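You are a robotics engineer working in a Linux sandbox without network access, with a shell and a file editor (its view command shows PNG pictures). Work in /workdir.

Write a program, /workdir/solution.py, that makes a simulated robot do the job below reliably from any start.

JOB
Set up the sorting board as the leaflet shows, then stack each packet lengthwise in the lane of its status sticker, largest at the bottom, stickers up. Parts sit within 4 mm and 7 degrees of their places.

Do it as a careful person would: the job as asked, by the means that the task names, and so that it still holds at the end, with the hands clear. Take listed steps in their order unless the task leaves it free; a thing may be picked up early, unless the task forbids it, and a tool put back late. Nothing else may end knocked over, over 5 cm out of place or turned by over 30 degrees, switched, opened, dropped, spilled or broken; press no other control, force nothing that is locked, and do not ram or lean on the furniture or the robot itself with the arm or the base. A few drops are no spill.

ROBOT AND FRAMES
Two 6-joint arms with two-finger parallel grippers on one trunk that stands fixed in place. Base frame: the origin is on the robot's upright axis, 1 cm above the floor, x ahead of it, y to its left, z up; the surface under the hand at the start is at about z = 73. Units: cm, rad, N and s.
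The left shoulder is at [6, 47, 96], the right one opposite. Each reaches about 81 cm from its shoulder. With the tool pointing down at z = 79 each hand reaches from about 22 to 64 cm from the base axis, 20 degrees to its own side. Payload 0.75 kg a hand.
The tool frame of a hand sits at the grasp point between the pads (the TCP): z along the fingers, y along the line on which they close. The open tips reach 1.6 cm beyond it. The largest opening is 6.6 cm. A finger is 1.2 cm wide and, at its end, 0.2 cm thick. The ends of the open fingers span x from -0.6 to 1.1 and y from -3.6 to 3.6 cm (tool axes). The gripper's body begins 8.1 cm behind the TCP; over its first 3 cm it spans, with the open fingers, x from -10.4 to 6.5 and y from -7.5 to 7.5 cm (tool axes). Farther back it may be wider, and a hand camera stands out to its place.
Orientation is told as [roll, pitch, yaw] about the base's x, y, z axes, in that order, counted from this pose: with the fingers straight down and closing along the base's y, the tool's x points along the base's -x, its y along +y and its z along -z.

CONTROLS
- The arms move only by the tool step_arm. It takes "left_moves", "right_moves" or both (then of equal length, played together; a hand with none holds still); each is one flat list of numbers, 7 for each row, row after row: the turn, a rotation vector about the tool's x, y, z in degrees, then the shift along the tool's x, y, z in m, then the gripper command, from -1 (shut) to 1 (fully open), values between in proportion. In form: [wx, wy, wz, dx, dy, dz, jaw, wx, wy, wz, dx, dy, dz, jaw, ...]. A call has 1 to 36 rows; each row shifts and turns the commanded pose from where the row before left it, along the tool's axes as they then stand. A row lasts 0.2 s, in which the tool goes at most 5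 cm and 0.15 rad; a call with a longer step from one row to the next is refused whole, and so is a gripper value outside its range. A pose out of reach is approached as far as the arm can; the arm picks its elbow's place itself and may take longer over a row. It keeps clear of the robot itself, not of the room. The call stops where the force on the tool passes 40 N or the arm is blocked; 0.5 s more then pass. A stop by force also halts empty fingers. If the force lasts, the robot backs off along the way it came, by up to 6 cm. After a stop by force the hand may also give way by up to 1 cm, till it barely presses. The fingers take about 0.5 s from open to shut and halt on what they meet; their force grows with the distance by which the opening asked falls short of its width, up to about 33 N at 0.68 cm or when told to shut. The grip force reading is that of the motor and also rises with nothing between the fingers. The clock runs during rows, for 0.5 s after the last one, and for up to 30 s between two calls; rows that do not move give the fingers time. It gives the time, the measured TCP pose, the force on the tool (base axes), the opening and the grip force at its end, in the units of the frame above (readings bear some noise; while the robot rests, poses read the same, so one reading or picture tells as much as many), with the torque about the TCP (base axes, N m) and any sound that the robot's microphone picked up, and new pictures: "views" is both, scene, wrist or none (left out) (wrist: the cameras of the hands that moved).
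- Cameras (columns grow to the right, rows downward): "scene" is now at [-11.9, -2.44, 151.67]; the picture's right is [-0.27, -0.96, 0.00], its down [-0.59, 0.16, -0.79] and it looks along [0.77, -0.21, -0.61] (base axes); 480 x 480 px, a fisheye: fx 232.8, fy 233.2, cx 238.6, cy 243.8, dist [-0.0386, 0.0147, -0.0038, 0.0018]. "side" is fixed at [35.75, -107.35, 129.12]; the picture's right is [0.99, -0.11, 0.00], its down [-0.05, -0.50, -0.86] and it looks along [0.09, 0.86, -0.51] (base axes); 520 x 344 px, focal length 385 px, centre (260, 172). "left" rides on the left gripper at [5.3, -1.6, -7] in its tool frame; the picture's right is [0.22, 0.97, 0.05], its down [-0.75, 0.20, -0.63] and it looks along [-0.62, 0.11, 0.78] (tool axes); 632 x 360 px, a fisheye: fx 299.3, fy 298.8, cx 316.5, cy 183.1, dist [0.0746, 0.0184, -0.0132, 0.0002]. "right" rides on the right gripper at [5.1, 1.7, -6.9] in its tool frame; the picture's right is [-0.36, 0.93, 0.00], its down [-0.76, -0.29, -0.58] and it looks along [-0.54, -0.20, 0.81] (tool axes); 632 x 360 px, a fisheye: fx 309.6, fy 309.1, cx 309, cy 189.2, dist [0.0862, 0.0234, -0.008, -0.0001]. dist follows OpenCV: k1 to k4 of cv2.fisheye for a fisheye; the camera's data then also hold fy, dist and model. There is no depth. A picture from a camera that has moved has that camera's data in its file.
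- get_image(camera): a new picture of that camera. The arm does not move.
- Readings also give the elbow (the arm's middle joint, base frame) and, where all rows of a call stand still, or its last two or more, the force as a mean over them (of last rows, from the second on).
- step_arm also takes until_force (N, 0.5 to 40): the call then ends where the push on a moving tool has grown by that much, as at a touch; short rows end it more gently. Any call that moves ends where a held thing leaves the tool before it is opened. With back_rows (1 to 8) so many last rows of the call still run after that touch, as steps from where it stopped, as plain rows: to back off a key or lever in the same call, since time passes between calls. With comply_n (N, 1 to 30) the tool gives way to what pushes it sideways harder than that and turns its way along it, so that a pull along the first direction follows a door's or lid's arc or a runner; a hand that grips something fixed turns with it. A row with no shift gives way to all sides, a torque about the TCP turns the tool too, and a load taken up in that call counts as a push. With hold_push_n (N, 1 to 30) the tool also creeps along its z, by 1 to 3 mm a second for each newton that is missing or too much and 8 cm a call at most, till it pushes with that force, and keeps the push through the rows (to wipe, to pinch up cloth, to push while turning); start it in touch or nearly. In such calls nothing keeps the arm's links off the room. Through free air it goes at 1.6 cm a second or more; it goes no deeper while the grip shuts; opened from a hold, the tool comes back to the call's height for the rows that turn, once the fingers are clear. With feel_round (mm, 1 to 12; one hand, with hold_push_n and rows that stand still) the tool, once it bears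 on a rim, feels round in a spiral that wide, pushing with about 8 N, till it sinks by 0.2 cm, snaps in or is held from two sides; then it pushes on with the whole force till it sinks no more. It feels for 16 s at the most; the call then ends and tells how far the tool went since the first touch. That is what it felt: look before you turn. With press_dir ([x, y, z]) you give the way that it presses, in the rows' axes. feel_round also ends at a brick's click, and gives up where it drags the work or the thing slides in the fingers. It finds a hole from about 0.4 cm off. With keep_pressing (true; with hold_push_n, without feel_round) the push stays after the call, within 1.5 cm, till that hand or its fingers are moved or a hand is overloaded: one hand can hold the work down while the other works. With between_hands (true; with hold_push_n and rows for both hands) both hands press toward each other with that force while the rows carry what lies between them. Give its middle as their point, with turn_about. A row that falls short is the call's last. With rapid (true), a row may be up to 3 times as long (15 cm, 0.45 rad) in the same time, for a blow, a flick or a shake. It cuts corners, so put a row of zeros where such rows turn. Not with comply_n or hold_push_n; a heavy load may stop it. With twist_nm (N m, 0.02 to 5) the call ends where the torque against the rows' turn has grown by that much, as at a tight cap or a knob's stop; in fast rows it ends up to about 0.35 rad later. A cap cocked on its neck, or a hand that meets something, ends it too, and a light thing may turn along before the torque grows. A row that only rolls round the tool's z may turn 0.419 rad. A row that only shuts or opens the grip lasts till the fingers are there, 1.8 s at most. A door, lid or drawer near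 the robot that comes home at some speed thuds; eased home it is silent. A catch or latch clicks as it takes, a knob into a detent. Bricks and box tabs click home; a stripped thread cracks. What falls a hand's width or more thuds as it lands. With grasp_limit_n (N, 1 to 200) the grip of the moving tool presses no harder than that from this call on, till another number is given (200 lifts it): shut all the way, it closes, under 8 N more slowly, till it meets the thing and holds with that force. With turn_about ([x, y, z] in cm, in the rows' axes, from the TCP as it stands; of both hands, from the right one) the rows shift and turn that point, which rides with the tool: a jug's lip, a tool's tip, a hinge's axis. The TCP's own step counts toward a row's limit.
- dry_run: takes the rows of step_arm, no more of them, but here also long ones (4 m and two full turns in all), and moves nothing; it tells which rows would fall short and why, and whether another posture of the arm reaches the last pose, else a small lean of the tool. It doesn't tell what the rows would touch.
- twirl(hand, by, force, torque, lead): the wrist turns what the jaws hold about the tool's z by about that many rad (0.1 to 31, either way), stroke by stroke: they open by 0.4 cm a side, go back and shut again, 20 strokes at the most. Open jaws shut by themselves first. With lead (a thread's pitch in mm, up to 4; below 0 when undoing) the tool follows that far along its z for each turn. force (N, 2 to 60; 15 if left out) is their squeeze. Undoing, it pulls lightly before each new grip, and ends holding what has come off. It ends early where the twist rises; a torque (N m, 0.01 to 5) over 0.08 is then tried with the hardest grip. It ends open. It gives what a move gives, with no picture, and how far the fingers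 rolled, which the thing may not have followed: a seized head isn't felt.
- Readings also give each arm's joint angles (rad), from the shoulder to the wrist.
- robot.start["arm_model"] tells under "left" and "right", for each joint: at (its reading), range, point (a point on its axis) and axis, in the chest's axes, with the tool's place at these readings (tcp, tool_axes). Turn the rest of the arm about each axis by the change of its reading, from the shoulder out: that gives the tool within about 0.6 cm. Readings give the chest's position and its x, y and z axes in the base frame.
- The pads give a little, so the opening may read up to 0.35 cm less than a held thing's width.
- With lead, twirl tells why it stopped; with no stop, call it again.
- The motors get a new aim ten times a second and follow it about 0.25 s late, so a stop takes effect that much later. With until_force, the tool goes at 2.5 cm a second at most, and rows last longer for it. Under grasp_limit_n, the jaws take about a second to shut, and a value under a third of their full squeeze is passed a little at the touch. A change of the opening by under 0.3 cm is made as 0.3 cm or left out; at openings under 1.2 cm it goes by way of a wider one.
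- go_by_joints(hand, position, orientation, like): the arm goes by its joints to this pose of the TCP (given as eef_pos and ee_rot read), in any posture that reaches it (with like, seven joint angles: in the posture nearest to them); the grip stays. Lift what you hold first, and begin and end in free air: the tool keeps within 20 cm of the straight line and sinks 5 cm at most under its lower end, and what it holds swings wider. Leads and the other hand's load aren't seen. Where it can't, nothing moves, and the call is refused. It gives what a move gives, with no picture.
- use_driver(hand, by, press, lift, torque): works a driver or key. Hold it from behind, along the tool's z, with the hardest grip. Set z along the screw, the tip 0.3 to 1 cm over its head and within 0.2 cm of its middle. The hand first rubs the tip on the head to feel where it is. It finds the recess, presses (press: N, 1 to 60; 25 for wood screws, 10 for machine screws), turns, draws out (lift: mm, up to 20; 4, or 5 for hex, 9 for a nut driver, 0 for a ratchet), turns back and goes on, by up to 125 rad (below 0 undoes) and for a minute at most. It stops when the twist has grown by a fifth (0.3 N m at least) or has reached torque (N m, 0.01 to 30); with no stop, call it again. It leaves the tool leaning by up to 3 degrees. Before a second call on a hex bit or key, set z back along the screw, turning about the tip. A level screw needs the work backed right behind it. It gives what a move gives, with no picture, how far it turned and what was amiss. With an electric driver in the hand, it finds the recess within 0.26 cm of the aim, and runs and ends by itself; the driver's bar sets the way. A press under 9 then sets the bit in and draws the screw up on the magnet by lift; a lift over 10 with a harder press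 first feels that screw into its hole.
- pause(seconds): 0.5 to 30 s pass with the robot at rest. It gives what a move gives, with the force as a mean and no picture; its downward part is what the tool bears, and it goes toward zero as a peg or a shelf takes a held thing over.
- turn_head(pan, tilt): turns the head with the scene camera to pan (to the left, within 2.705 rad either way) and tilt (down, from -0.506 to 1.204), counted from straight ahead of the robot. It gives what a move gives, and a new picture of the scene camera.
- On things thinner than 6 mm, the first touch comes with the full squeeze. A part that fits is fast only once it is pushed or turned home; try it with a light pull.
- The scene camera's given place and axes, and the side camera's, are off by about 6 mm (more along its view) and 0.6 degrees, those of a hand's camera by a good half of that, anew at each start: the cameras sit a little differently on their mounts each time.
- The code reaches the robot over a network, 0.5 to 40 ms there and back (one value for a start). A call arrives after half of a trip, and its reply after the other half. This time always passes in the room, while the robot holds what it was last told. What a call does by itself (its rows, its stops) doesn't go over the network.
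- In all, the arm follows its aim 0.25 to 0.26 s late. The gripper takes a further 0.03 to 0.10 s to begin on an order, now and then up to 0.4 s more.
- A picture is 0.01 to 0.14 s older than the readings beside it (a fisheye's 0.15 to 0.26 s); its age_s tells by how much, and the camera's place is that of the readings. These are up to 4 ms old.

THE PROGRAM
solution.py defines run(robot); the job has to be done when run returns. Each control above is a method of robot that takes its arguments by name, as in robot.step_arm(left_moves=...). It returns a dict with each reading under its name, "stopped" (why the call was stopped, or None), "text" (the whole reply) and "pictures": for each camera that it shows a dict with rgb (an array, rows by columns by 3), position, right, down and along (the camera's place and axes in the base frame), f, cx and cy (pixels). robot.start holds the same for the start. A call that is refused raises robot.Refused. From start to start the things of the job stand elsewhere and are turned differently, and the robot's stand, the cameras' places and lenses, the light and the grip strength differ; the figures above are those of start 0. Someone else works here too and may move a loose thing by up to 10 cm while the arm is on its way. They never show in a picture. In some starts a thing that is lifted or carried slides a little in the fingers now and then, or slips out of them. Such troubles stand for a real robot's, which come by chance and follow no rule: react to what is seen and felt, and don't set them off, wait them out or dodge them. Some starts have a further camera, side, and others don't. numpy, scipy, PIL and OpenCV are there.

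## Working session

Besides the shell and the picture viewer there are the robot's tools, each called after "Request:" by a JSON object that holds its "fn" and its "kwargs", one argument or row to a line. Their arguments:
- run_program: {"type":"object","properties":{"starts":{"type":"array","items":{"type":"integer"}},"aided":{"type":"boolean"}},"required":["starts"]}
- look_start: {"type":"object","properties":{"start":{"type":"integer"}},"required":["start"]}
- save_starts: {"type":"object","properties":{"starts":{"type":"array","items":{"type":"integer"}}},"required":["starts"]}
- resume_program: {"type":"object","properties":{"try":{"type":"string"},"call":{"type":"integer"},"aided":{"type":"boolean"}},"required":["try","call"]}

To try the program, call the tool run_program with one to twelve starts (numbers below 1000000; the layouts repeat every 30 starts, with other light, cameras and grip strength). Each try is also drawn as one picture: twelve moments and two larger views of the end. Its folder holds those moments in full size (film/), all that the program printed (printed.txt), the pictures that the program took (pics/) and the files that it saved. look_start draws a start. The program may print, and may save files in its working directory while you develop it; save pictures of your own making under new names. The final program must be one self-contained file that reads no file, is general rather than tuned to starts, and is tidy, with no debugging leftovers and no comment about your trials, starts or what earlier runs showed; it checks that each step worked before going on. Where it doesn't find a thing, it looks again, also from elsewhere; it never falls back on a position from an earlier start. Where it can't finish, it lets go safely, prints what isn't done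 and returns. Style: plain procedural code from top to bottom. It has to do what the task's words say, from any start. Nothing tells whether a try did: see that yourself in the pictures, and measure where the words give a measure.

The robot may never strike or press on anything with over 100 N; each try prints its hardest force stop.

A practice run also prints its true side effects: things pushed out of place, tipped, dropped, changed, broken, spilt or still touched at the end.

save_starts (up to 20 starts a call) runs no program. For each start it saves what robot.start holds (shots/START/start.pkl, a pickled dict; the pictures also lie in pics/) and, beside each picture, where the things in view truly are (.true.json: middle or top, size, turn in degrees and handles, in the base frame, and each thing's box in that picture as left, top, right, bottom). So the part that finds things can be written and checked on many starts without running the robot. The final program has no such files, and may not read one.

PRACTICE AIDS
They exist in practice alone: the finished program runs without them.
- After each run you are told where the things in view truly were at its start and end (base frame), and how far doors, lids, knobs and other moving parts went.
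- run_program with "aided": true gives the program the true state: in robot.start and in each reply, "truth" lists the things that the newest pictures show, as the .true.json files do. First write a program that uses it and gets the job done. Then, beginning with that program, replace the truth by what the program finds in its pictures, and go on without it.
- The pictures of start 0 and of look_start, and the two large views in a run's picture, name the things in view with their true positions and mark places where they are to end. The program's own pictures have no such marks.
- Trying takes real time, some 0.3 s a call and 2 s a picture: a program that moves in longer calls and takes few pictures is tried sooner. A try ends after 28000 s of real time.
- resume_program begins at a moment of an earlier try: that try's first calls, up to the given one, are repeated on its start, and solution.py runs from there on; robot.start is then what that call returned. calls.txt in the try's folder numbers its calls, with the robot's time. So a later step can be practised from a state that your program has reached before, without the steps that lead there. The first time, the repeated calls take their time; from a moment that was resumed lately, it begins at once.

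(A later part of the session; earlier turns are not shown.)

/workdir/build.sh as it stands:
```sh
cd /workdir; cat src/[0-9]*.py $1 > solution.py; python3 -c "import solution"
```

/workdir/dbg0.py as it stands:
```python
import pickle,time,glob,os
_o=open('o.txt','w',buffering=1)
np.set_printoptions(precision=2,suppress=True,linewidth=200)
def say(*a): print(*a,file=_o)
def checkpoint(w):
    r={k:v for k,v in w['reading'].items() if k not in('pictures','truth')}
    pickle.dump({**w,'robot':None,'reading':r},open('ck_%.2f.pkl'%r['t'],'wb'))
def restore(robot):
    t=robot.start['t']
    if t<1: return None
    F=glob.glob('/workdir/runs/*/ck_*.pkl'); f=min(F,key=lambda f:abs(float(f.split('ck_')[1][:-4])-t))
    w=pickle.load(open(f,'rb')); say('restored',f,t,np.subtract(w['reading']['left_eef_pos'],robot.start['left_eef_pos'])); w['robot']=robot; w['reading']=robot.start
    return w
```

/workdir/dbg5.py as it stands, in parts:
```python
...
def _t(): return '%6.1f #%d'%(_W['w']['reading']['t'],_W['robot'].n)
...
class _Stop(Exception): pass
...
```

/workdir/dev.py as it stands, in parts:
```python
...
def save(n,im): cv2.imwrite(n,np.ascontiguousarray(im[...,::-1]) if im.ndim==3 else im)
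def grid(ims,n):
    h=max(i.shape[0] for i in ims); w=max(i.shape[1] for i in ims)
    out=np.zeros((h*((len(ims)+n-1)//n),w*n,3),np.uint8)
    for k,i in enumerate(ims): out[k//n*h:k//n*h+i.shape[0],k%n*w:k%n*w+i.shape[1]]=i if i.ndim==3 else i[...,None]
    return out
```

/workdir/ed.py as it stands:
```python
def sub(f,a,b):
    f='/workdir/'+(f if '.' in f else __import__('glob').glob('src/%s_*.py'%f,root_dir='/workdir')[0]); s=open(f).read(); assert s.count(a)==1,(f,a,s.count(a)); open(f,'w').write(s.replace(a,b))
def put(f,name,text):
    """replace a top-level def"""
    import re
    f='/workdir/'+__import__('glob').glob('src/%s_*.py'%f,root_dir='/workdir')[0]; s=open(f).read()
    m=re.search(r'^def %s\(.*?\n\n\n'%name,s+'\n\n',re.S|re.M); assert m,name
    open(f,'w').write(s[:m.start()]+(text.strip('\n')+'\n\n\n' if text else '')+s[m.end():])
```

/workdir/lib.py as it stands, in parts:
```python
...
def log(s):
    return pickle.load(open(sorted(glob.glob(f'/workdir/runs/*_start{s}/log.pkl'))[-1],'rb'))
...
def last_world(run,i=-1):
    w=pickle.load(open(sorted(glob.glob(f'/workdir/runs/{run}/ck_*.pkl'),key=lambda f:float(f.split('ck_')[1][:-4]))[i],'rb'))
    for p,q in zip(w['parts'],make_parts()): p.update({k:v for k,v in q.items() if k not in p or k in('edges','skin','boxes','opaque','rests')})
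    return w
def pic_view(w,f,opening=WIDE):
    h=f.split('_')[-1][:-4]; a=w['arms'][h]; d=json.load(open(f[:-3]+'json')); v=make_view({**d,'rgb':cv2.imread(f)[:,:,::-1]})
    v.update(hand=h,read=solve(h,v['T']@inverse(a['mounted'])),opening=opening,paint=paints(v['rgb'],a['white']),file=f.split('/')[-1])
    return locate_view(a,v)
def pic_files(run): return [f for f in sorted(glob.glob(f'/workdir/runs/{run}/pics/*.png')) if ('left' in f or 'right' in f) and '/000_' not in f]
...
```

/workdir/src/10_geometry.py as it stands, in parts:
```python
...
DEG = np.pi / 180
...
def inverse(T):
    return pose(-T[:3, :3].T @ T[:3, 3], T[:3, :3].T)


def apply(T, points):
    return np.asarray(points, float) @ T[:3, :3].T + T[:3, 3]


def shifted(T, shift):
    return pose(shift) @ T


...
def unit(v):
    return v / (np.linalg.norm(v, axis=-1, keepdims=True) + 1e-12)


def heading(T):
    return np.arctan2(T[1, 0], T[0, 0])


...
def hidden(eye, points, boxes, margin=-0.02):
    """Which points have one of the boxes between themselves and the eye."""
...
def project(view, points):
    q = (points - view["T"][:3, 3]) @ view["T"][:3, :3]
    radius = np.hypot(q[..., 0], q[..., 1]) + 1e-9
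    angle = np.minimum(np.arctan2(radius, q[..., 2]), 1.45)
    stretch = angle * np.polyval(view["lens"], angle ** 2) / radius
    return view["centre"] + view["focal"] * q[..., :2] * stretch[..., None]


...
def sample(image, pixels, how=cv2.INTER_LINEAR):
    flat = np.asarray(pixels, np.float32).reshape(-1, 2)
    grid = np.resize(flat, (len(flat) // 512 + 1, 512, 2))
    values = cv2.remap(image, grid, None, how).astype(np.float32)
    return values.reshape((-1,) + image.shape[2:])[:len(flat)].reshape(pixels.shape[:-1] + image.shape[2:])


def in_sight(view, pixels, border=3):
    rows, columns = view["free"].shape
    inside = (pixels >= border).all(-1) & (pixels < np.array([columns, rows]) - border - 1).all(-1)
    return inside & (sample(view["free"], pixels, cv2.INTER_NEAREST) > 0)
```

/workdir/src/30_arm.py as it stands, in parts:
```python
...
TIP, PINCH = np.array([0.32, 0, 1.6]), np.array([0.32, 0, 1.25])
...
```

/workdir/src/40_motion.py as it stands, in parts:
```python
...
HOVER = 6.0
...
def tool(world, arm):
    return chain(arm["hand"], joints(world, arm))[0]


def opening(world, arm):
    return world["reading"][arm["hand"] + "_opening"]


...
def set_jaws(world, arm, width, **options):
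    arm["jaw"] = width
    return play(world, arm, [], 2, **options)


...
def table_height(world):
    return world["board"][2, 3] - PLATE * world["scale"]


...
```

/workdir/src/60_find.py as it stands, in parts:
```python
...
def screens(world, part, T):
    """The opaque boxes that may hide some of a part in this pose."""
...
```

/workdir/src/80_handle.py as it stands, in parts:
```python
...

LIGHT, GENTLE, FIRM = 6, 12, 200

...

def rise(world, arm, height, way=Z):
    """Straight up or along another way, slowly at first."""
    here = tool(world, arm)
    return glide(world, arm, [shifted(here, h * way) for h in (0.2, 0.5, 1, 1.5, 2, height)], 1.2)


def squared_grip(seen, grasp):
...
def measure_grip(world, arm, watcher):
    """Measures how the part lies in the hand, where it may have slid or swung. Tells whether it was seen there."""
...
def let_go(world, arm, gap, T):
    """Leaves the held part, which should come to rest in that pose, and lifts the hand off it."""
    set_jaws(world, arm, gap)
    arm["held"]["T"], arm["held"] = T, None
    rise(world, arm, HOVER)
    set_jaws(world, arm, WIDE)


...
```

```bash
cd /workdir && cat src/50_calibrate.py; cat ed.py; cat o.sh t.sh; cat lib.py
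```

```text
# ---------------------------------------------------------------- looking and calibrating

SIGHT = np.array([-0.37, 0, 0.93])


def hand_view(world, arm):
    view = make_view(world["robot"].get_image(camera=arm["hand"])["pictures"][arm["hand"]])
    view.update(hand=arm["hand"], read=joints(world, arm) - arm["offsets"], opening=opening(world, arm),
                paint=paints(view["rgb"], arm["white"]))
    return locate_view(arm, view)


def locate_view(arm, view):
    view["T"], view["free"] = arm["camera"], np.ones_like(view["free"])
    blank_out(view, finger_pieces(view["opening"]), 3)
    view["T"] = chain(arm["hand"], view["read"] + arm["offsets"])[0] @ arm["camera"]
    return view


def head_view(world, pan, tilt):
    world["reading"] = world["robot"].turn_head(pan=pan, tilt=tilt)
    world["reading"] = world["robot"].pause(seconds=0.5)
    return make_view(world["robot"].get_image(camera="scene")["pictures"]["scene"])


def find_board(view):
    """Fits the board in a picture of the head: a bright floor between two dark rails."""
    x, y = np.meshgrid(np.arange(20, 95, 0.5), np.arange(-75, 75, 0.5), indexing="ij")
    grey = np.log(sample(view["rgb"], project(view, np.stack([x, y, 0 * x + 75], -1))).min(-1) + 10)
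    a, b = np.meshgrid(np.arange(-20, 20.1, 0.5), np.arange(-26, 26.1, 0.5), indexing="ij")
    guesses = []
    for yaw in np.arange(-21, 22, 3) * DEG:
        along, across = np.abs(a * np.cos(yaw) + b * np.sin(yaw)), np.abs(b * np.cos(yaw) - a * np.sin(yaw))
        floor, rails = (along < 6.5) & (across < 20), (np.abs(along - 9) < 1) & (across < 21)
        score = cv2.filter2D(grey, -1, floor / floor.sum() - rails / rails.sum())
        i = np.argmax(score)
        guesses.append((score.flat[i], pose((x.flat[i], y.flat[i], 74.5), turn(yaw * Z))))
    guesses.sort(key=lambda guess: -guess[0])
    modes = np.diag([0.8, 1.5, 0, 0, 0, 0.03, 0.035])[[0, 1, 5, 6]]
    fits = [fit_edges([view], BOARD_EDGES, T, 0.985, modes, BOARD_BOXES) for _, T in guesses[:3]]
    return max(fits, key=lambda fit: fit["support"])


def viewpoints(world, arm, targets, distances, count, lean):
    """Free tool poses in reach from which the hand's camera sees one of the targets past the fingers."""
    random, many = world["random"], 12 * count
    angles = random.uniform([-180, -lean, -0.7 * lean], [180, 0.5 * lean, 0.7 * lean], (many, 3))
    axes = Rotation.from_euler("ZYX", angles, degrees=True).as_matrix() @ FINGERS_DOWN
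    ahead = arm["camera"][:3, 3] + random.uniform(*distances, (many, 1)) * SIGHT
    poses = pose(random.choice(targets, many) - np.einsum("nij,nj->ni", axes, ahead), axes)
    poses = poses[reachable(arm, poses, 2)][:2 * count]
    return poses[room_for(world, arm, solve(arm["hand"], poses), WIDE) > 3.5][:count] if len(poses) else poses


def imagined_view(arm, T):
    return {**arm["lens"], "T": T @ arm["camera"]}


def in_order(world, arm, poses):
    """The poses as a short tour."""
    here, left, tour = joints(world, arm), list(poses), []
    while left:
        tour.append(left.pop(np.argmin(np.abs(solve(arm["hand"], np.array(left)) - here) @ [2, 1, 1, 1, 1, 1])))
        here = solve(arm["hand"], tour[-1])
    return tour


def fit_board_in_view(world, view, shift, angle, others=()):
    """Fits the board as if the hand, and not the board, were off by about that much."""
    board = world["board"]
    modes = modes_about(view["T"][:3, 3] + 5 * Z, board[:3, 3], np.diag([shift] * 3 + [angle] * 3))
    return fit_edges([view], BOARD_EDGES, board, world["scale"], modes, BOARD_BOXES, others)


def sighting(view, fit, floor):
    """A fit, kept as a pose relative to the camera with a weight for its errors."""
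    spread = np.linalg.inv(fit["information"][:6, :6] / 4 + 1e-3 * np.eye(6))
    noise = modes_about(view["T"][:3, 3], fit["T"][:3, 3], np.diag(floor))
    axes = np.kron(np.eye(2), view["T"][:3, :3])
    return {"hand": view["hand"], "read": view["read"], "seen": inverse(view["T"]) @ fit["T"], "scale": fit["scale"],
            "weight": np.linalg.cholesky(np.linalg.inv(spread + noise.T @ noise)).T @ axes}


def calibrate(world):
    """Solves for the board's pose and scale, the joints' offsets and the cameras' mounts."""
    spread = np.r_[2, 2, 1, 0.04, 0.03, ([0.012] * 3 + [0.06] * 3 + [0.4] * 3 + [0.005] * 3) * 2]
    first, first_scale = world["first_board"]

    def unpack(mix):
        x = mix * spread
        arms = {hand: (y[:6], twisted(world["arms"][hand]["mounted"], y[6:])) for hand, y in zip(HANDS, (x[5:17], x[17:]))}
        return twisted(first, np.r_[x[:3], 0, 0, x[3]]), first_scale + x[4], arms

    def errors(mix):
        board, scale, arms = unpack(mix)
        out = []
        for s in world["sightings"]:
            offsets, camera = arms[s["hand"]]
            expected = inverse(camera)
            if s["read"] is not None:
                expected = expected @ inverse(chain(s["hand"], s["read"] + offsets)[0]) @ board
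                expected[:3, 3] *= s["scale"] / scale
            out.append(s["weight"] @ twist_between(s["seen"], expected))
        return np.array(out)

    mix = world["calibration"]
    for limit in (30, 8, 3, 3, 3):
        error = errors(mix)
        weight = np.repeat(1 / (1 + (error ** 2).sum(1) / limit ** 2), 6)
        rate = np.array([(errors(mix + 1e-4 * e) - error).ravel() / 1e-4 for e in np.eye(len(mix))])
        mix = mix - np.linalg.solve((rate * weight) @ rate.T + np.eye(len(mix)), (rate * weight) @ error.ravel() + mix)
    world["calibration"] = mix
    world["board"], world["scale"], arms = unpack(mix)
    for hand in HANDS:
        world["arms"][hand]["offsets"], world["arms"][hand]["camera"] = arms[hand]
    return np.linalg.norm(errors(mix), axis=1)


def sight_fingers(world, arm, views):
    """Measures the camera's place in the hand on the open fingers, in the mean of some pictures."""
    mean = {**views[0], "T": arm["camera"], "read": None, "free": np.ones_like(views[0]["free"]),
            "rgb": np.mean([v["rgb"] for v in views], 0, np.float32)}
    fit = fit_edges([mean], finger_edges(WIDE), pose(), 1, 0.4 * np.eye(6)[:3])
    if fit["support"] > 0.6:
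        world["sightings"] = [s for s in world["sightings"] if s["hand"] != arm["hand"] or s["read"] is not None]
        world["sightings"].append(sighting(mean, fit, [0.01] * 3 + [0.001] * 3))
        calibrate(world)
    arm["lens"].update(T=arm["camera"], free=np.ones_like(mean["free"]))
    blank_out(arm["lens"], finger_pieces(WIDE), 6)


def calibrate_arm(world, arm):
    """Looks at the board from postures that differ as much as they can. Gives the views."""
    targets = apply(world["board"], [(-2, y, 0) for y in range(-15, 16, 3)])
    poses = viewpoints(world, arm, targets, (21, 34), 250, 45)
    postures = solve(arm["hand"], poses) * [2.5, 1, 1, 1.5, 1.5, 0.6]
    nearest = np.linalg.norm(postures - np.median(postures, 0), axis=1)
    index, nearest, views, good = nearest.argmin(), np.full(len(poses), np.inf), [], 0
    for _ in range(16):
        travel(world, arm, poses[index])
        views.append(hand_view(world, arm))
        if good < 2:
            sight_fingers(world, arm, views)
        view = locate_view(arm, views[-1])
        fit = fit_board_in_view(world, view, *((0.4, 0.02) if good > 2 else (0.9, 0.055)))
        if fit["support"] > 0.55 and fit["count"] > 150:
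            world["sightings"].append(sighting(view, fit, [0.02] * 3 + [0.001] * 3))
            misfit = calibrate(world)
            good = sum(m < 5 for m, s in zip(misfit, world["sightings"]) if s["hand"] == arm["hand"]) - 1
        if good >= 9:
            break
        nearest = np.minimum(nearest, np.linalg.norm(postures - postures[index], axis=1))
        index = nearest.argmax()
    sight_fingers(world, arm, views)
    return views if good >= 5 else []


def balance_white(world, arm, views):
    """Takes the board's floor for white, and reads the views' paints anew."""
    floor = apply(world["board"], [(x, y, 0) for x in range(-6, 7, 2) for y in range(-18, 17, 2)])
    seen = [sample(view["rgb"], project(view, floor))[in_sight(view, project(view, floor))] for view in views]
    arm["white"] = np.median(np.concatenate(seen), 0)
    for view in views:
        view["paint"] = paints(view["rgb"], arm["white"])


def survey(world, arm, spots, times, most):
    """Takes pictures until the hand's camera has seen each spot that many times."""
    poses, sees = viewpoints(world, arm, spots, (27, 40), 300, 30), []
    for T in poses:
        view = imagined_view(arm, T)
        ray = view["T"][:3, 3] - spots
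        sees.append(in_sight(view, project(view, spots), 10) & (unit(ray)[:, 2] > 0.6))
    wanted, chosen, fresh = np.full(len(spots), float(times)), [], np.ones(len(poses))
    while len(poses) and len(chosen) < most and (np.dot(sees, wanted) * fresh).max() > 0.01 * len(spots):
        index = np.argmax(np.dot(sees, wanted ** 2) * fresh)
        chosen.append(poses[index])
        wanted = np.maximum(wanted - sees[index], 0)
        fresh *= np.linalg.norm((poses - poses[index])[:, :3] @ arm["camera"][:, 3], axis=1) > 7
    views = []
    for T in in_order(world, arm, chosen):
        travel(world, arm, T)
        views.append(hand_view(world, arm))
    return views


def table_spots(world):
    return apply(world["board"], [(x, y, 2) for x in range(-30, 25, 3) for y in range(-57, 58, 3)
                                  if abs(y) > 20 or x < 10])


def survey_table(world):
    spots, views = table_spots(world), []
    for hand, arm in world["arms"].items():
        park(world, world["arms"][OTHER[hand]])
        views += survey(world, arm, spots[spots[:, 1] * SIDE[hand] > -2], 4, 12)
    return views


def get_bearings(world):
    """Finds the board and calibrates both arms on it. Gives the views, or none if that failed."""
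    for arm in world["arms"].values():
        park(world, arm)
    for pan, tilt in ((0, 0.9), (0.3, 0.8), (-0.3, 1.0)):
        fit = find_board(head_view(world, pan, tilt))
        if fit["support"] > 0.4:
            break
    else:
        return []
    world["board"], world["scale"] = world["first_board"] = fit["T"], fit["scale"]
    world["leaflet"], views = placed(LEAFLET_BOXES, leaflet_behind(fit["T"] @ pose(-2.5 * X)), 1.3), []
    for arm in sorted(world["arms"].values(), key=lambda arm: -SIDE[arm["hand"]] * fit["T"][1, 3]):
        taken = [locate_view(arm, view) for view in calibrate_arm(world, arm)]
        if not taken:
            return []
        balance_white(world, arm, taken)
        views += taken
        park(world, arm)
    return [locate_view(world["arms"][view["hand"]], view) for view in views]


def make_world(robot):
    world = {"robot": robot, "reading": robot.start, "board": pose((55, 0, 75)), "scale": 1.0, "parts": make_parts(),
             "leaflet": [], "racks": [], "table": None, "order": None, "surveyed": False, "sightings": [],
             "calibration": np.zeros(29), "random": np.random.default_rng(1)}
    world["arms"] = {hand: make_arm(world, hand) for hand in HANDS}
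    return world


def sub(f,a,b):
    f='/workdir/'+(f if '.' in f else __import__('glob').glob('src/%s_*.py'%f,root_dir='/workdir')[0]); s=open(f).read(); assert s.count(a)==1,(f,a,s.count(a)); open(f,'w').write(s.replace(a,b))
def put(f,name,text):
    """replace a top-level def"""
    import re
    f='/workdir/'+__import__('glob').glob('src/%s_*.py'%f,root_dir='/workdir')[0]; s=open(f).read()
    m=re.search(r'^def %s\(.*?\n\n\n'%name,s+'\n\n',re.S|re.M); assert m,name
    open(f,'w').write(s[:m.start()]+(text.strip('\n')+'\n\n\n' if text else '')+s[m.end():])
# compact log: o.sh RUN [from] [to]
sed -n "${2:-1},${3:-\$}p" runs/$1/o.txt | grep -v -E "> (take|carry|lower|deliver)|deliver = True|pinch.*True|set_jaws [a-z]+ [1-9]|let_go|carry =|take = True|lower = [lr]|^$|calls 0" | sed 's/ packet//; s/ = True//; s/calls 1 //; s/ 0.70//; s/  */ /g; s/\[ /[/g' | cut -d'#' -f2- | cut -c1-150 | awk '{k=$1 $3 $4; if ($2 ~ /^fit/ && k==p) next; p=($2 ~ /^fit/)?k:""; print}'
# troubles only: t.sh RUNPREFIX
for d in runs/$1*; do echo "== $d"; grep -n -E "stock|STOPPED|SOUND|REFUSED|= False|lower = None|PLAN.*None$|> look_around|> search|> put_down|> clearing|> hand_over|FOUND|LOST|ABORT|Error|real " $d/o.txt | sed 's/ packet//; s/  */ /g; s/: *[0-9.]* #/ #/' | cut -c1-140; grep "^END.*seat" $d/o.txt | tr -d '[]' | awk '{n=NF; d=sqrt($(n-4)^2+$(n-3)^2+$(n-2)^2); printf "%s%s:%d/%.1f ", substr($2,1,1),substr($3,1,1),$(n-7),d} END {print ""}'; done
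import glob as _g
for _f in sorted(_g.glob('/workdir/src/[0-9]*.py')): exec(compile(open(_f).read(),_f,'exec'))
from dev import truth,start,save,grid
import pickle,json,glob,time
np.set_printoptions(precision=3,suppress=True,linewidth=170)
def draw(view,items,s=2,flip=True,gamma=0.7,label=None):
    im=(255*(view['rgb']/255)**gamma).astype(np.uint8); im[view['free']==0]//=np.array([1,2,2],np.uint8)
    im=cv2.resize(im,None,fx=s,fy=s,interpolation=cv2.INTER_CUBIC)
    for px,col in items:
        for u in (px+.5)*s-.5:
            u=np.round(u).astype(int)
            if 0<=u[0]<im.shape[1] and 0<=u[1]<im.shape[0]: im[u[1]:u[1]+1+(s>1),u[0]:u[0]+1+(s>1)]=col
    im=np.ascontiguousarray(im[::-1,::-1]) if flip else im
    if label: cv2.putText(im,label,(5,18),0,0.55,(255,255,0),2)
    return im
def plane(view,T,x0,x1,y0,y1,res,scale=1):
    a,b=np.meshgrid(np.arange(x1,x0,-res),np.arange(y1,y0,-res),indexing='ij')
    px=project(view,apply(T,np.stack([a,b,a*0],-1)*scale))
    return sample(view['rgb'],px,cv2.INTER_CUBIC),in_sight(view,px)
def log(s):
    return pickle.load(open(sorted(glob.glob(f'/workdir/runs/*_start{s}/log.pkl'))[-1],'rb'))
def prep(s):
    L=log(s); w=L['w']; V=L['views']+L['cal']
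    g=apply(w['board'],np.stack(np.meshgrid(np.linspace(-6,6,8),np.linspace(-18,16,20),[0]),-1).reshape(-1,3))
    for h in HANDS:
        c=np.median([np.median(sample(v['rgb'],project(v,g))[in_sight(v,project(v,g))],0) for v in L['cal'] if v['hand']==h],0)
        w['arms'][h]['white']=c
        for v in V+L['leaf']:
            if v['hand']==h: v['paint']=paints(v['rgb'],c)
    return L,w,V
def fits(run):
    f=open(glob.glob(f'/workdir/runs/{run}/fits.pkl')[0],'rb'); out=[]
    while True:
        try: out.append(pickle.load(f))
        except Exception: return out
        if out[-1]['views'] is None: out[-1]['views']=out[-2]['views']
def unpack(r):
    V=[{**v,**{k:cv2.imdecode(v[k],-1) for k in('rgb','free','paint')}} for v in r['views']]
    w={'board':r['board'],'scale':r['scale'],'parts':make_parts(),'leaflet':[],'racks':[]}
    for p,T in zip(w['parts'],r['poses']): p['T']=T
    return w,V,[p for p in w['parts'] if p['name']==r['name']][0]
def overlay(w,v,p,Ts,label,size=(420,300),zoom=None):
    px=[edges_in_view(v,p['edges'],T,w['scale'],p['opaque'],screens(w,p,T))[2] for T in Ts]
    a=project(v,apply(Ts[-1],p['edges'][:,:3]*w['scale'])); a=np.clip(a,0,[631,359]); c=(a.min(0)+a.max(0))/2; z=zoom or min(4,*(np.array(size)/(np.ptp(a,axis=0)+30)))
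    M=np.array([[-z,0,size[0]/2+z*c[0]],[0,-z,size[1]/2+z*c[1]]]); im=(255*(v['rgb']/255)**.7).astype(np.uint8); im[v['free']==0]//=np.array([1,2,2],np.uint8)
    im=cv2.warpAffine(im,M,size,flags=cv2.INTER_CUBIC)
    for q,col in zip(px[::-1],[(255,0,255),(0,255,255)]):
        for u in np.round(q@M[:,:2].T+M[:,2]).astype(int):
            if 0<=u[0]<size[0] and 0<=u[1]<size[1]: im[u[1]:u[1]+2,u[0]:u[0]+2]=col
    cv2.putText(im,label,(4,16),0,0.5,(255,255,0),2); return im
def stream(f):
    f=open(f,'rb'); out=[]
    while True:
        try: out.append(pickle.load(f))
        except Exception: return out
def last_world(run,i=-1):
    w=pickle.load(open(sorted(glob.glob(f'/workdir/runs/{run}/ck_*.pkl'),key=lambda f:float(f.split('ck_')[1][:-4]))[i],'rb'))
    for p,q in zip(w['parts'],make_parts()): p.update({k:v for k,v in q.items() if k not in p or k in('edges','skin','boxes','opaque','rests')})
    return w
def pic_view(w,f,opening=WIDE):
    h=f.split('_')[-1][:-4]; a=w['arms'][h]; d=json.load(open(f[:-3]+'json')); v=make_view({**d,'rgb':cv2.imread(f)[:,:,::-1]})
    v.update(hand=h,read=solve(h,v['T']@inverse(a['mounted'])),opening=opening,paint=paints(v['rgb'],a['white']),file=f.split('/')[-1])
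    return locate_view(a,v)
def pic_files(run): return [f for f in sorted(glob.glob(f'/workdir/runs/{run}/pics/*.png')) if ('left' in f or 'right' in f) and '/000_' not in f]
def lost_case(f):
    L=pickle.load(open('/workdir/runs/'+f+'.pkl','rb')); w=L['w']; V=[{**v,**{k:cv2.imdecode(v[k],-1) for k in('rgb','free')}} for v in L['views']]
    for v in V: v['paint']=paints(v['rgb'],w['arms'][v['hand']]['white'])
    for p,q in zip(w['parts'],make_parts()): p.update({k:v for k,v in q.items() if k not in p or k in('edges','skin','boxes','opaque','rests')})
    return L,w,V
```

```bash
cd /workdir && sh t.sh 019 | head -80; for s in 51 73 93 78; do echo == $s; grep -E "PLAN.*sign" runs/019_start$s/o.txt | grep -E "r-?(1[2-9]|[23][0-9])" | cut -c1-170 | head -6; done
```

```text
== runs/019_start51
1 #97 stock True k 0.997 [60.25 -5.96 74.38] -3.0 ['yellow', 'blue', 'green', 'red'] missing []
334:ABORT end
339:END 675.4 #302 real 583 cpu 55
ys:1/0.4 bs:1/1.0 gs:1/1.2 rs:1/2.6 
== runs/019_start73
1 #101 stock True k 0.938 [ 56.5 -18.31 75.47] -6.9 ['yellow', 'blue', 'green', 'red'] missing []
102 #166 STOPPED stopped in row 10 (left hand): the held thing left the tool; the commanded pose is now the measured one
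103 #166 glide left 1.20 = False calls 1 mm [ -0.8 -0.3 -10.1] deg 0.3 F [-13. 5. 0.]
110 #169 > search green sign
111 #169 > look_around [68.8 13.1 86.1]
152 #180 FOUND green sign [68.59 10.72 76.48] up [ 0.97 0.02 -0.24]
156 #180 PLAN green sign None
203 #217 PLAN green sign None
238 #244 lower = None 
240 #245 deliver = False 
270 #266 PLAN green sign None
271 #266 > clearing_move green sign
329 #293 > hand_over left move(l[l-0 tip[0. 0. 3.2] r0 c3.6] -> r[l-22 tip[ 0. -1.5 4.4] r0 c0.7] at [29.5 3. 95.9] yaw 61 last False c10.6)
524:ABORT end
530:END 908.6 #432 real 776 cpu 68
mr:1/486.8 ys:1/0.3 bs:1/0.8 gs:2/0.9 rs:2/0.2 
== runs/019_start78
1 #99 stock True k 0.962 [55.59 -5.6 74.36] -6.5 ['yellow', 'blue', 'green', 'red'] missing []
342:ABORT end
347:END 693.0 #306 real 583 cpu 54
ys:1/1.9 bs:1/1.1 gs:1/1.2 rs:1/1.3 
== runs/019_start93
1 #107 stock True k 1.020 [61.54 -2.86 74.05] -1.6 ['yellow', 'blue', 'green', 'red'] missing []
15 #115 STOPPED stopped in row 10 (left hand): the held thing left the tool; the commanded pose is now the measured one
16 #115 glide left 1.20 = False calls 1 mm [-0.9 -0.2 -8.3] deg 0.3 F [11. 1. -0.]
23 #118 > search red sign
24 #118 > look_around [71. 38.7 83.8]
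67 #129 FOUND red sign [76.72 38.52 73.47] up [0.97 0.01 0.26]
71 #129 PLAN red sign None
82 #139 settle right [0.2 0.2 0.3] = False calls 6 mm [6. 0.7 8.2] deg 2.4 F [-9. 1. -2.]
84 #140 take = False 
85 #140 > look_around [ 69.3 -44. 76.2]
96 #150 PLAN red sign None
146 #180 PLAN red sign None
194 #213 PLAN red sign None
240 #241 PLAN red sign None
285 #269 PLAN red sign None
286 #269 > clearing_move red sign
288 #269 PLAN red sign None
290 #269 PLAN red sign None
292 #269 PLAN red sign None
294 #269 PLAN red sign None
296 #269 PLAN red sign None
442:ABORT end
447:END 791.1 #359 real 661 cpu 69
ys:2/2.7 bs:1/1.5 gs:2/1.3 rs:1/610.0 
== 51
 243.8 #97 PLAN yellow sign move(l[l22 tip[0.  0.  3.8] r16 c2.7] -> l[l22 tip[0.  0.  3.8] r0 c0.3] at [51.2  9.5 74.4] yaw 177 last True c3.0)
 243.8 #97 PLAN blue sign move(l[l-38 tip[0.  0.5 4.3] r-20 c4.4] -> l[l-38 tip[0.  0.5 4.3] r0 c0.6] at [50.7 -0.5 74.4] yaw -3 last True c5.0)
 324.4 #124 PLAN yellow sign move(l[l22 tip[0.  0.  3.8] r16 c2.7] -> l[l22 tip[0.  0.  3.8] r0 c0.3] at [51.2  9.5 74.4] yaw 177 last True c3.0)
 324.4 #124 PLAN blue sign move(l[l-38 tip[0.  0.5 4.3] r-20 c4.4] -> l[l-38 tip[0.  0.5 4.3] r0 c0.6] at [50.7 -0.5 74.4] yaw -3 last True c5.0)
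 377.7 #152 PLAN yellow sign move(l[l22 tip[0.  0.  3.8] r16 c2.7] -> l[l22 tip[0.  0.  3.8] r0 c0.3] at [51.2  9.5 74.4] yaw 177 last True c3.0)
 377.7 #152 PLAN blue sign move(l[l-38 tip[0.  0.5 4.3] r-20 c4.4] -> l[l-38 tip[0.  0.5 4.3] r0 c0.6] at [50.7 -0.5 74.4] yaw -3 last True c5.0)
== 73
 262.8 #101 PLAN red sign move(l[l45 tip[ 0.  -1.5  3.9] r-20 c4.0] -> l[l45 tip[ 0.  -1.5  3.9] r0 c4.0] at [49.  -3.2 75.5] yaw 173 last False c7.5)
 398.5 #156 PLAN green sign move(l[l-45 tip[0.  1.5 4.4] r-28 c6.3] -> l[l-45 tip[0.  1.5 4.4] r0 c6.3] at [49.  -3.2 75.5] yaw -7 last False c9.7)
== 93
 279.5 #107 PLAN red sign move(l[l30 tip[0.  0.  3.9] r20 c3.5] -> l[l30 tip[0.  0.  3.9] r0 c3.5] at [51.6  2.5 74. ] yaw 178 last False c7.2)
 354.8 #129 PLAN yellow sign move(l[l30 tip[0.  0.6 4.4] r-24 c4.6] -> l[l30 tip[0.  0.6 4.4] r0 c0.4] at [51.9 12.7 74. ] yaw 178 last True c5.0)
 354.8 #129 PLAN green sign move(r[l15 tip[0.  0.  3.9] r-12 c2.2] -> r[l15 tip[0.  0.  3.9] r0 c0.4] at [51.3 -7.7 74. ] yaw -2 last True c2.5)
 354.8 #129 PLAN blue sign move(r[l38 tip[ 0.  -1.1  4.4] r12 c2.4] -> r[l38 tip[ 0.  -1.1  4.4] r0 c0.7] at [51.6  2.5 74. ] yaw -2 last True c3.1)
 401.7 #150 PLAN green sign move(r[l15 tip[0.  0.  3.9] r-12 c2.3] -> r[l15 tip[0.  0.  3.9] r0 c0.4] at [51.3 -7.7 74. ] yaw -2 last True c2.7)
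 401.7 #150 PLAN yellow sign move(l[l30 tip[0.  0.6 4.4] r-24 c4.6] -> l[l30 tip[0.  0.6 4.4] r0 c0.4] at [51.9 12.7 74. ] yaw 178 last True c5.0)
== 78
 242.7 #99 PLAN yellow sign move(l[l-15 tip[0.  0.  3.6] r20 c3.5] -> l[l-15 tip[0.  0.  3.6] r0 c0.3] at [47.8  9.8 74.4] yaw -6 last True c3.8)
 242.7 #99 PLAN green sign move(l[l38 tip[ 0.  -1.6  4.1] r20 c4.0] -> l[l38 tip[ 0.  -1.6  4.1] r0 c1.1] at [45.6 -9.3 74.4] yaw 174 last True c5.0)
 314.5 #124 PLAN yellow sign move(l[l-15 tip[0.  0.  3.6] r20 c3.5] -> l[l-15 tip[0.  0.  3.6] r0 c0.3] at [47.8  9.8 74.4] yaw -6 last True c3.8)
 314.5 #124 PLAN green sign move(l[l38 tip[ 0.  -1.6  4.1] r20 c4.0] -> l[l38 tip[ 0.  -1.6  4.1] r0 c1.1] at [45.6 -9.3 74.4] yaw 174 last True c5.0)
 366.6 #150 PLAN yellow sign move(l[l-15 tip[0.  0.  3.6] r20 c3.5] -> l[l-15 tip[0.  0.  3.6] r0 c0.3] at [47.8  9.8 74.4] yaw -6 last True c3.8)
 366.6 #150 PLAN green sign move(l[l38 tip[ 0.  -1.6  4.1] r20 c4.0] -> l[l38 tip[ 0.  -1.6  4.1] r0 c1.2] at [45.6 -9.3 74.4] yaw 174 last True c5.1)
```

```bash
cd /workdir && grep -H -B4 "left the tool" runs/01[4-9]*/o.txt | grep -E "pinch|STOPPED" | cut -c6-170 | sed 's/; the commanded.*//; s/  */ /g'
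```

```text
017_start36/o.txt:1435.5 #641 STOPPED stopped in row 8 (right hand): the held thing left the tool
017_start38/o.txt: 948.6 #453 STOPPED stopped in row 9 (right hand): the held thing left the tool
018_start37/o.txt- 276.2 #104 pinch right divider 1 r[l-7 tip[0. 0. 3.2] r0 c0.1] = True 
018_start37/o.txt: 276.2 #105 STOPPED stopped in row 11 (right hand): the held thing left the tool
018_start37/o.txt-1081.0 #481 pinch right blue sign r[l7 tip[-0.1 -2.3 3. ] r0 c4.5] = True 
018_start37/o.txt:1081.0 #482 STOPPED stopped in row 11 (right hand): the held thing left the tool
018_start68/o.txt- 861.9 #392 pinch right red sign r[l-7 tip[0. 0. 4.1] r32 c4.3] = True 
018_start68/o.txt: 861.9 #393 STOPPED stopped in row 5 (right hand): the held thing left the tool
018_start68/o.txt:1129.1 #512 STOPPED stopped in row 17 (left hand): the held thing left the tool
018_start68/o.txt:1351.4 #612 STOPPED stopped in row 8 (right hand): the held thing left the tool
019_start73/o.txt- 417.2 #165 pinch left green sign l[l-45 tip[0. 1.5 4.4] r-28 c6.3] = True 
019_start73/o.txt: 417.2 #166 STOPPED stopped in row 10 (left hand): the held thing left the tool
019_start93/o.txt- 329.0 #114 pinch left red sign l[l30 tip[0. 0. 3.9] r20 c3.5] = True 
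019_start93/o.txt: 329.0 #115 STOPPED stopped in row 10 (left hand): the held thing left the tool
```

```bash
cd /workdir && cat pv.py; sed -n 3,30p runs/019_start93/o.txt | cut -c1-160; ls runs/019_start93/pics | grep png | sed -n 45,70p | tr '\n' ' '; sed -n 108,120p runs/019_start93/calls.txt | cut -c1-200
```

```text
import sys,glob,cv2,numpy as np
from dev import save,grid
ims=[]
for n in sys.argv[2:]:
    f=glob.glob('runs/%s/pics/%03d_*.png'%(sys.argv[1],int(n)))[0]; im=np.ascontiguousarray(cv2.imread(f)[::-1,::-1,::-1]); cv2.putText(im,f.split('/')[-1],(4,16),0,.5,(255,255,0),2); ims.append(im)
save('v/a.png',grid(ims,2))
 279.5 #107 PLAN red sign move(l[l30 tip[0.  0.  3.9] r20 c3.5] -> l[l30 tip[0.  0.  3.9] r0 c3.5] at [51.6  2.5 74. ] yaw 178 last False c7.2)
 279.5 #107 > take red sign l[l30 tip[0.  0.  3.9] r20 c3.5]
 322.4 #110    fit0 red sign v1 sup 0.76 paint 1.00 n 105 mm [-0.7  0.2 -0.5] deg [-0.1  0.4 -0.2]
 322.4 #110   confirm red sign = True seat mm [186.5 560.8  -3.6] deg 0.4
 324.2 #111   glide left 0.70 = True calls 1 mm [ 0.9  1.2 -0.5] deg 0.3 F [-15.  -0.   2.]
 324.2 #111   settle left [0.2 0.2 0.3] = True calls 0 mm [ 0.9  1.2 -0.5] deg 0.3 F [-15.  -0.   2.]
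 324.2 #112    fit1 red sign v1 sup 0.70 paint 1.00 n 105 mm [ 0.1  0.2 -0.4] deg [-0.   0.1  0. ]
 324.2 #112   confirm red sign = True seat mm [186.7 561.   -4. ] deg 0.3
 326.3 #113   glide left 0.70 = True calls 1 mm [ 0.5  0.6 -0.2] deg 0.4 F [-11.   0.   3.]
 326.3 #113   settle left [0.2 0.2 0.4] = True calls 0 mm [ 0.5  0.6 -0.2] deg 0.4 F [-11.   0.   3.]
 329.0 #114   set_jaws left 0 = True open 1.13 N 11.5
 329.0 #114   pinch left red sign l[l30 tip[0.  0.  3.9] r20 c3.5] = True 
 329.0 #115 STOPPED stopped in row 10 (left hand): the held thing left the tool; the commanded pose is now the measured one
 331.9 #115   glide left 1.20 = False calls 1 mm [-0.9 -0.2 -8.3] deg 0.3 F [11.  1. -0.]
 332.8 #116   set_jaws left 0 = True open 0.00 N 0.0
 332.8 #116   take = True 
 332.8 #116 > carry left move(l[l30 tip[0.  0.  3.9] r20 c3.5] -> l[l30 tip[0.  0.  3.9] r0 c3.5] at [51.6  2.5 74. ] yaw 178 last False c7.2)
 333.7 #117   set_jaws left 0 = True open 0.00 N 0.1
 336.5 #118   glide left 1.20 = True calls 1 mm [ 3.7  0.3 23.1] deg 2.3 F [-4.  0. -4.]
 336.5 #118   carry = None 
 336.5 #118 > search red sign
 336.5 #118 > look_around [71.  38.7 83.8]
 354.8 #129    fit2 yellow sign v5 sup 0.73 paint 0.79 n 522 mm [-0.8  0.3 -0.4] deg [0.1 0.  0.6]
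 354.8 #129   confirm yellow sign = True seat mm [196.9 148.6  -3.7] deg 1.1
 354.8 #129    fit3 large green packet v5 sup 0.67 paint 0.97 n 1487 mm [-0.7  0.7 -0.3] deg [-0.1  0.1 -0.1]
 354.8 #129   confirm large green packet = True seat mm [ -2.  401.4  -8.2] deg 176.4
 354.8 #129    fit4 medium red packet v5 sup 0.60 paint 0.98 n 1020 mm [-0.5  0.2  0.1] deg [ 0.1  0.1 -0.1]
 354.8 #129   confirm medium red packet = True seat mm [-46.  594.8 -56.9] deg 152.9
120_right.png 122_right.png 124_right.png 126_right.png 129_right.png 131_right.png 133_right.png 137_left.png 139_left.png 149_left.png 151_left.png 153_left.png 155_left.png 158_left.png 162_right.png 172_right.png 174_right.png 177_right.png 179_right.png 181_right.png 184_right.png 189_right.png 197_right.png 198_left.png 200_right.png 201_left.png 108 316.5 s step_arm
109 322.4 s step_arm
110 322.4 s get_image
111 324.2 s step_arm
112 324.3 s get_image
113 326.3 s step_arm
114 329.0 s step_arm
115 331.9 s step_arm
116 332.8 s step_arm
117 333.7 s step_arm
118 336.5 s step_arm
119 337.4 s go_by_joints
120 340.1 s step_arm
```

```bash
cd /workdir && cat > m70.py <<'E'
from lib import *
import sys
run=sys.argv[1]; name=sys.argv[2]+' sign'
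w=last_world(run,0); p=[p for p in w['parts'] if p['name']==name][0]; T=p['T']; print(T[:3,3],heading(T)/DEG,table_height(w))
ims=[]
for f in pic_files(run):
    n=int(f.split('/')[-1][:3])
    if not int(sys.argv[3])<=n<=int(sys.argv[4]): continue
    v=pic_view(w,f); c=project(v,T[None,:3,3]+Z)
    if not in_sight(v,c,25)[0]: continue
    d=np.linalg.norm(v['T'][:3,3]-T[:3,3]); z=d/8
    up=project(v,T[None,:3,3]+Z*2)[0]-c[0]; ang=np.degrees(np.arctan2(up[0],-up[1]))
    M=cv2.getRotationMatrix2D(tuple(c[0]),ang,z); M[:,2]+=np.array([240,180])-c[0]
    im=cv2.warpAffine((255*(v['rgb']/255)**.6).astype(np.uint8),M,(480,360),flags=cv2.INTER_CUBIC); cv2.putText(im,'%d d%.0f'%(n,d),(4,16),0,.5,(255,255,0),2); ims.append((d,im))
ims.sort(key=lambda a:a[0]); save('v/a.png',grid([i for _,i in ims[:6]],3))
E
python3 m70.py 019_start93 red 60 170
```

```text
[71.346 37.642 73.731] 178.65294131421203 73.17877023220589
```

View /workdir/v/a.png

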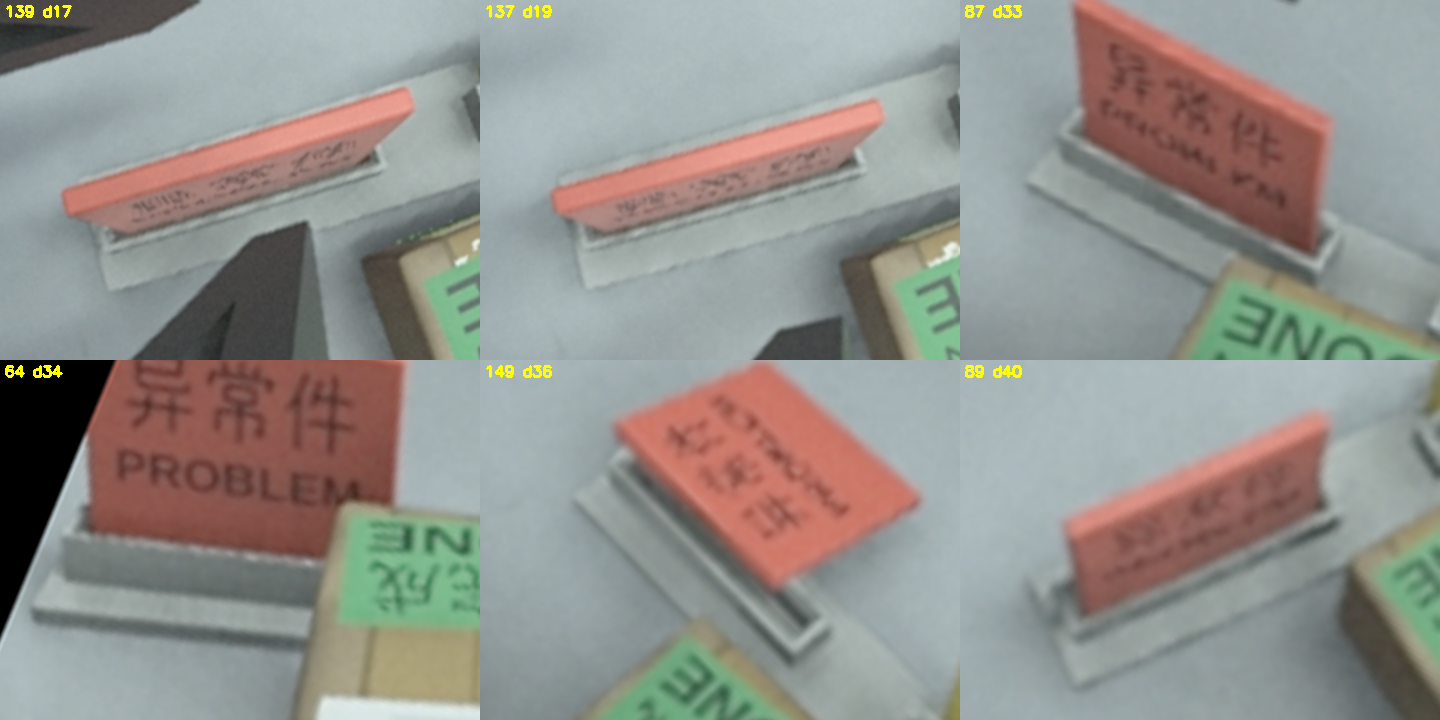

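```bash
cd /workdir && cat > m71.py <<'E'
from lib import *
import sys
for run,names in (('019_start93',('red','yellow','green','blue')),('019_start73',('red','green'))):
  w=last_world(run,0); V=[pic_view(w,f) for f in pic_files(run) if int(f.split('/')[-1][:3])<125]
  for name in names:
    p=[p for p in w['parts'] if p['name']==name+' sign'][0]; T=p['T']; k=w['scale']; rows=[]
    for v in V:
        e=apply(inverse(T),v['T'][:3,3]); s=np.sign(e[0]); slope=(e[2]-1)/abs(e[0])
        if slope>3 or np.linalg.norm(e)>48: continue
        y,z=np.meshgrid(np.arange(-2,2.1,.2),np.arange(-0.6,2.0,.02)); P=apply(T,np.dstack([0*y+s*.25,y,z])*k); px=project(v,P)
        if not in_sight(v,px).all() or hidden(v['T'][:3,3],P.reshape(-1,3),screens(w,p,T)).any(): continue
        c=np.log(sample(v['rgb'],px).mean(1)+5); c-=c.mean(1,keepdims=True); d=(c-c[:10].mean(0))@unit(c[-10:].mean(0)-c[:10].mean(0)); d/=d[-10:].mean()
        rows.append((slope,z[np.argmax(d>.5),0]))
    rows=np.array(rows); print(run,name,np.round(rows,2).tolist(), np.polyfit(*rows.T,1) if len(rows)>2 else '')
E
python3 m71.py
```

```text
019_start93 red [[1.84, 0.56], [2.98, 0.08], [2.38, 0.14]] [-0.416  1.258]
019_start93 yellow [[1.02, 1.06], [1.5, 1.16], [1.72, 0.84], [2.67, 0.5]] [-0.382  1.549]
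019_start93 green [[0.42, 1.64], [2.26, 1.5], [1.61, 1.26]] [-0.106  1.618]
019_start93 blue [[0.63, 0.92], [1.83, 0.62], [0.97, 0.72], [0.86, 0.82], [1.26, 0.68], [1.73, 0.52], [2.26, 0.96], [1.97, 0.44], [1.6, 0.58], [1.83, 0.68]] [-0.11   0.859]
019_start73 red [[1.96, 0.24], [1.39, -0.08], [1.37, 0.2], [1.53, 0.48]] [ 0.246 -0.175]
019_start73 green [[0.87, 1.2], [0.74, 1.28], [0.43, 1.3], [1.25, 1.1], [2.53, 0.88], [2.22, 0.82], [1.33, 0.9], [1.31, 1.16], [1.48, 1.52], [1.73, 0.86]] [-0.235  1.428]
```

```bash
cd /workdir && cat > e1.py <<'E'
from ed import *
sub('80','LIGHT, GENTLE, FIRM = 6, 12, 200','LIGHT, GENTLE, FIRM = 6, 18, 200')
put('80','lift','''
def ease_out(world, arm):
    """Grips a thin part firmly; if it is pinched askew, only once it has swung into line just under a pocket's rim."""
    here = tool(world, arm)
    swing = (arm["held"]["T"] - here @ arm["grip"])[:3, 3]
    if opening(world, arm) > arm["width"] + 0.12:
        stages = ((0, 0.2), (0.1, 0.55), (0.4, 0.9), (1, 1.05))
        glide(world, arm, [shifted(here, share * swing + height * Z) for share, height in stages], 0.3, False)
    set_jaws(world, arm, 0, grasp_limit_n=FIRM)


def lift(world, arm, hold, gap):
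    """Lifts the pinched part. Tells whether it came free; if it sticks, the fingers leave it."""
    part, start = arm["held"], tool(world, arm)[2, 3]
    if hold["roll"] and part["kind"] != "packet":
        ease_out(world, arm)
    if not any(rise(world, arm, HOVER + start - tool(world, arm)[2, 3]) or tool(world, arm)[2, 3] > start + 2.5
               for _ in range(3)):
        let_go(world, arm, gap, part["T"])
        return False
    part.update(T=None, accepted=False)
    if part["kind"] == "packet" and abs(apply(hold["grasp"], TIP)[1]) > 2.5:
        measure_grip(world, arm, None)
    return True
''')
put('80','rise','''
def rise(world, arm, height, way=Z):
    """Straight up or along another way, slowly at first."""
    here, stages = tool(world, arm), [h for h in (0.2, 0.5, 1, 1.5, 2) if h < height] + [height]
    return glide(world, arm, [shifted(here, h * way) for h in stages], 1.2)
''')
E
python3 e1.py
cat > dbg7.py <<'E'
_work=work
def work(w):
    seated=is_seated
    globals()['is_seated']=lambda w,p: p['kind']!='sign' or seated(w,p)
    _work(w)
    raise _Stop('end')
E
cat >> dbg5.py <<'E'
_glide=glide
def glide(w,a,goals,step,free=True):
    r=_glide(w,a,goals,step,free)
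    if step==0.3: say(_t(),'  EASED open %.2f'%opening(w,a))
    return r
E
sh build.sh "dbg0.py dbg5.py dbg7.py"; df -h /workdir | tail -1; du -sh runs
```

```text
/dev/vda        252G  5.7G   76G   7% /
4.0G	runs
```

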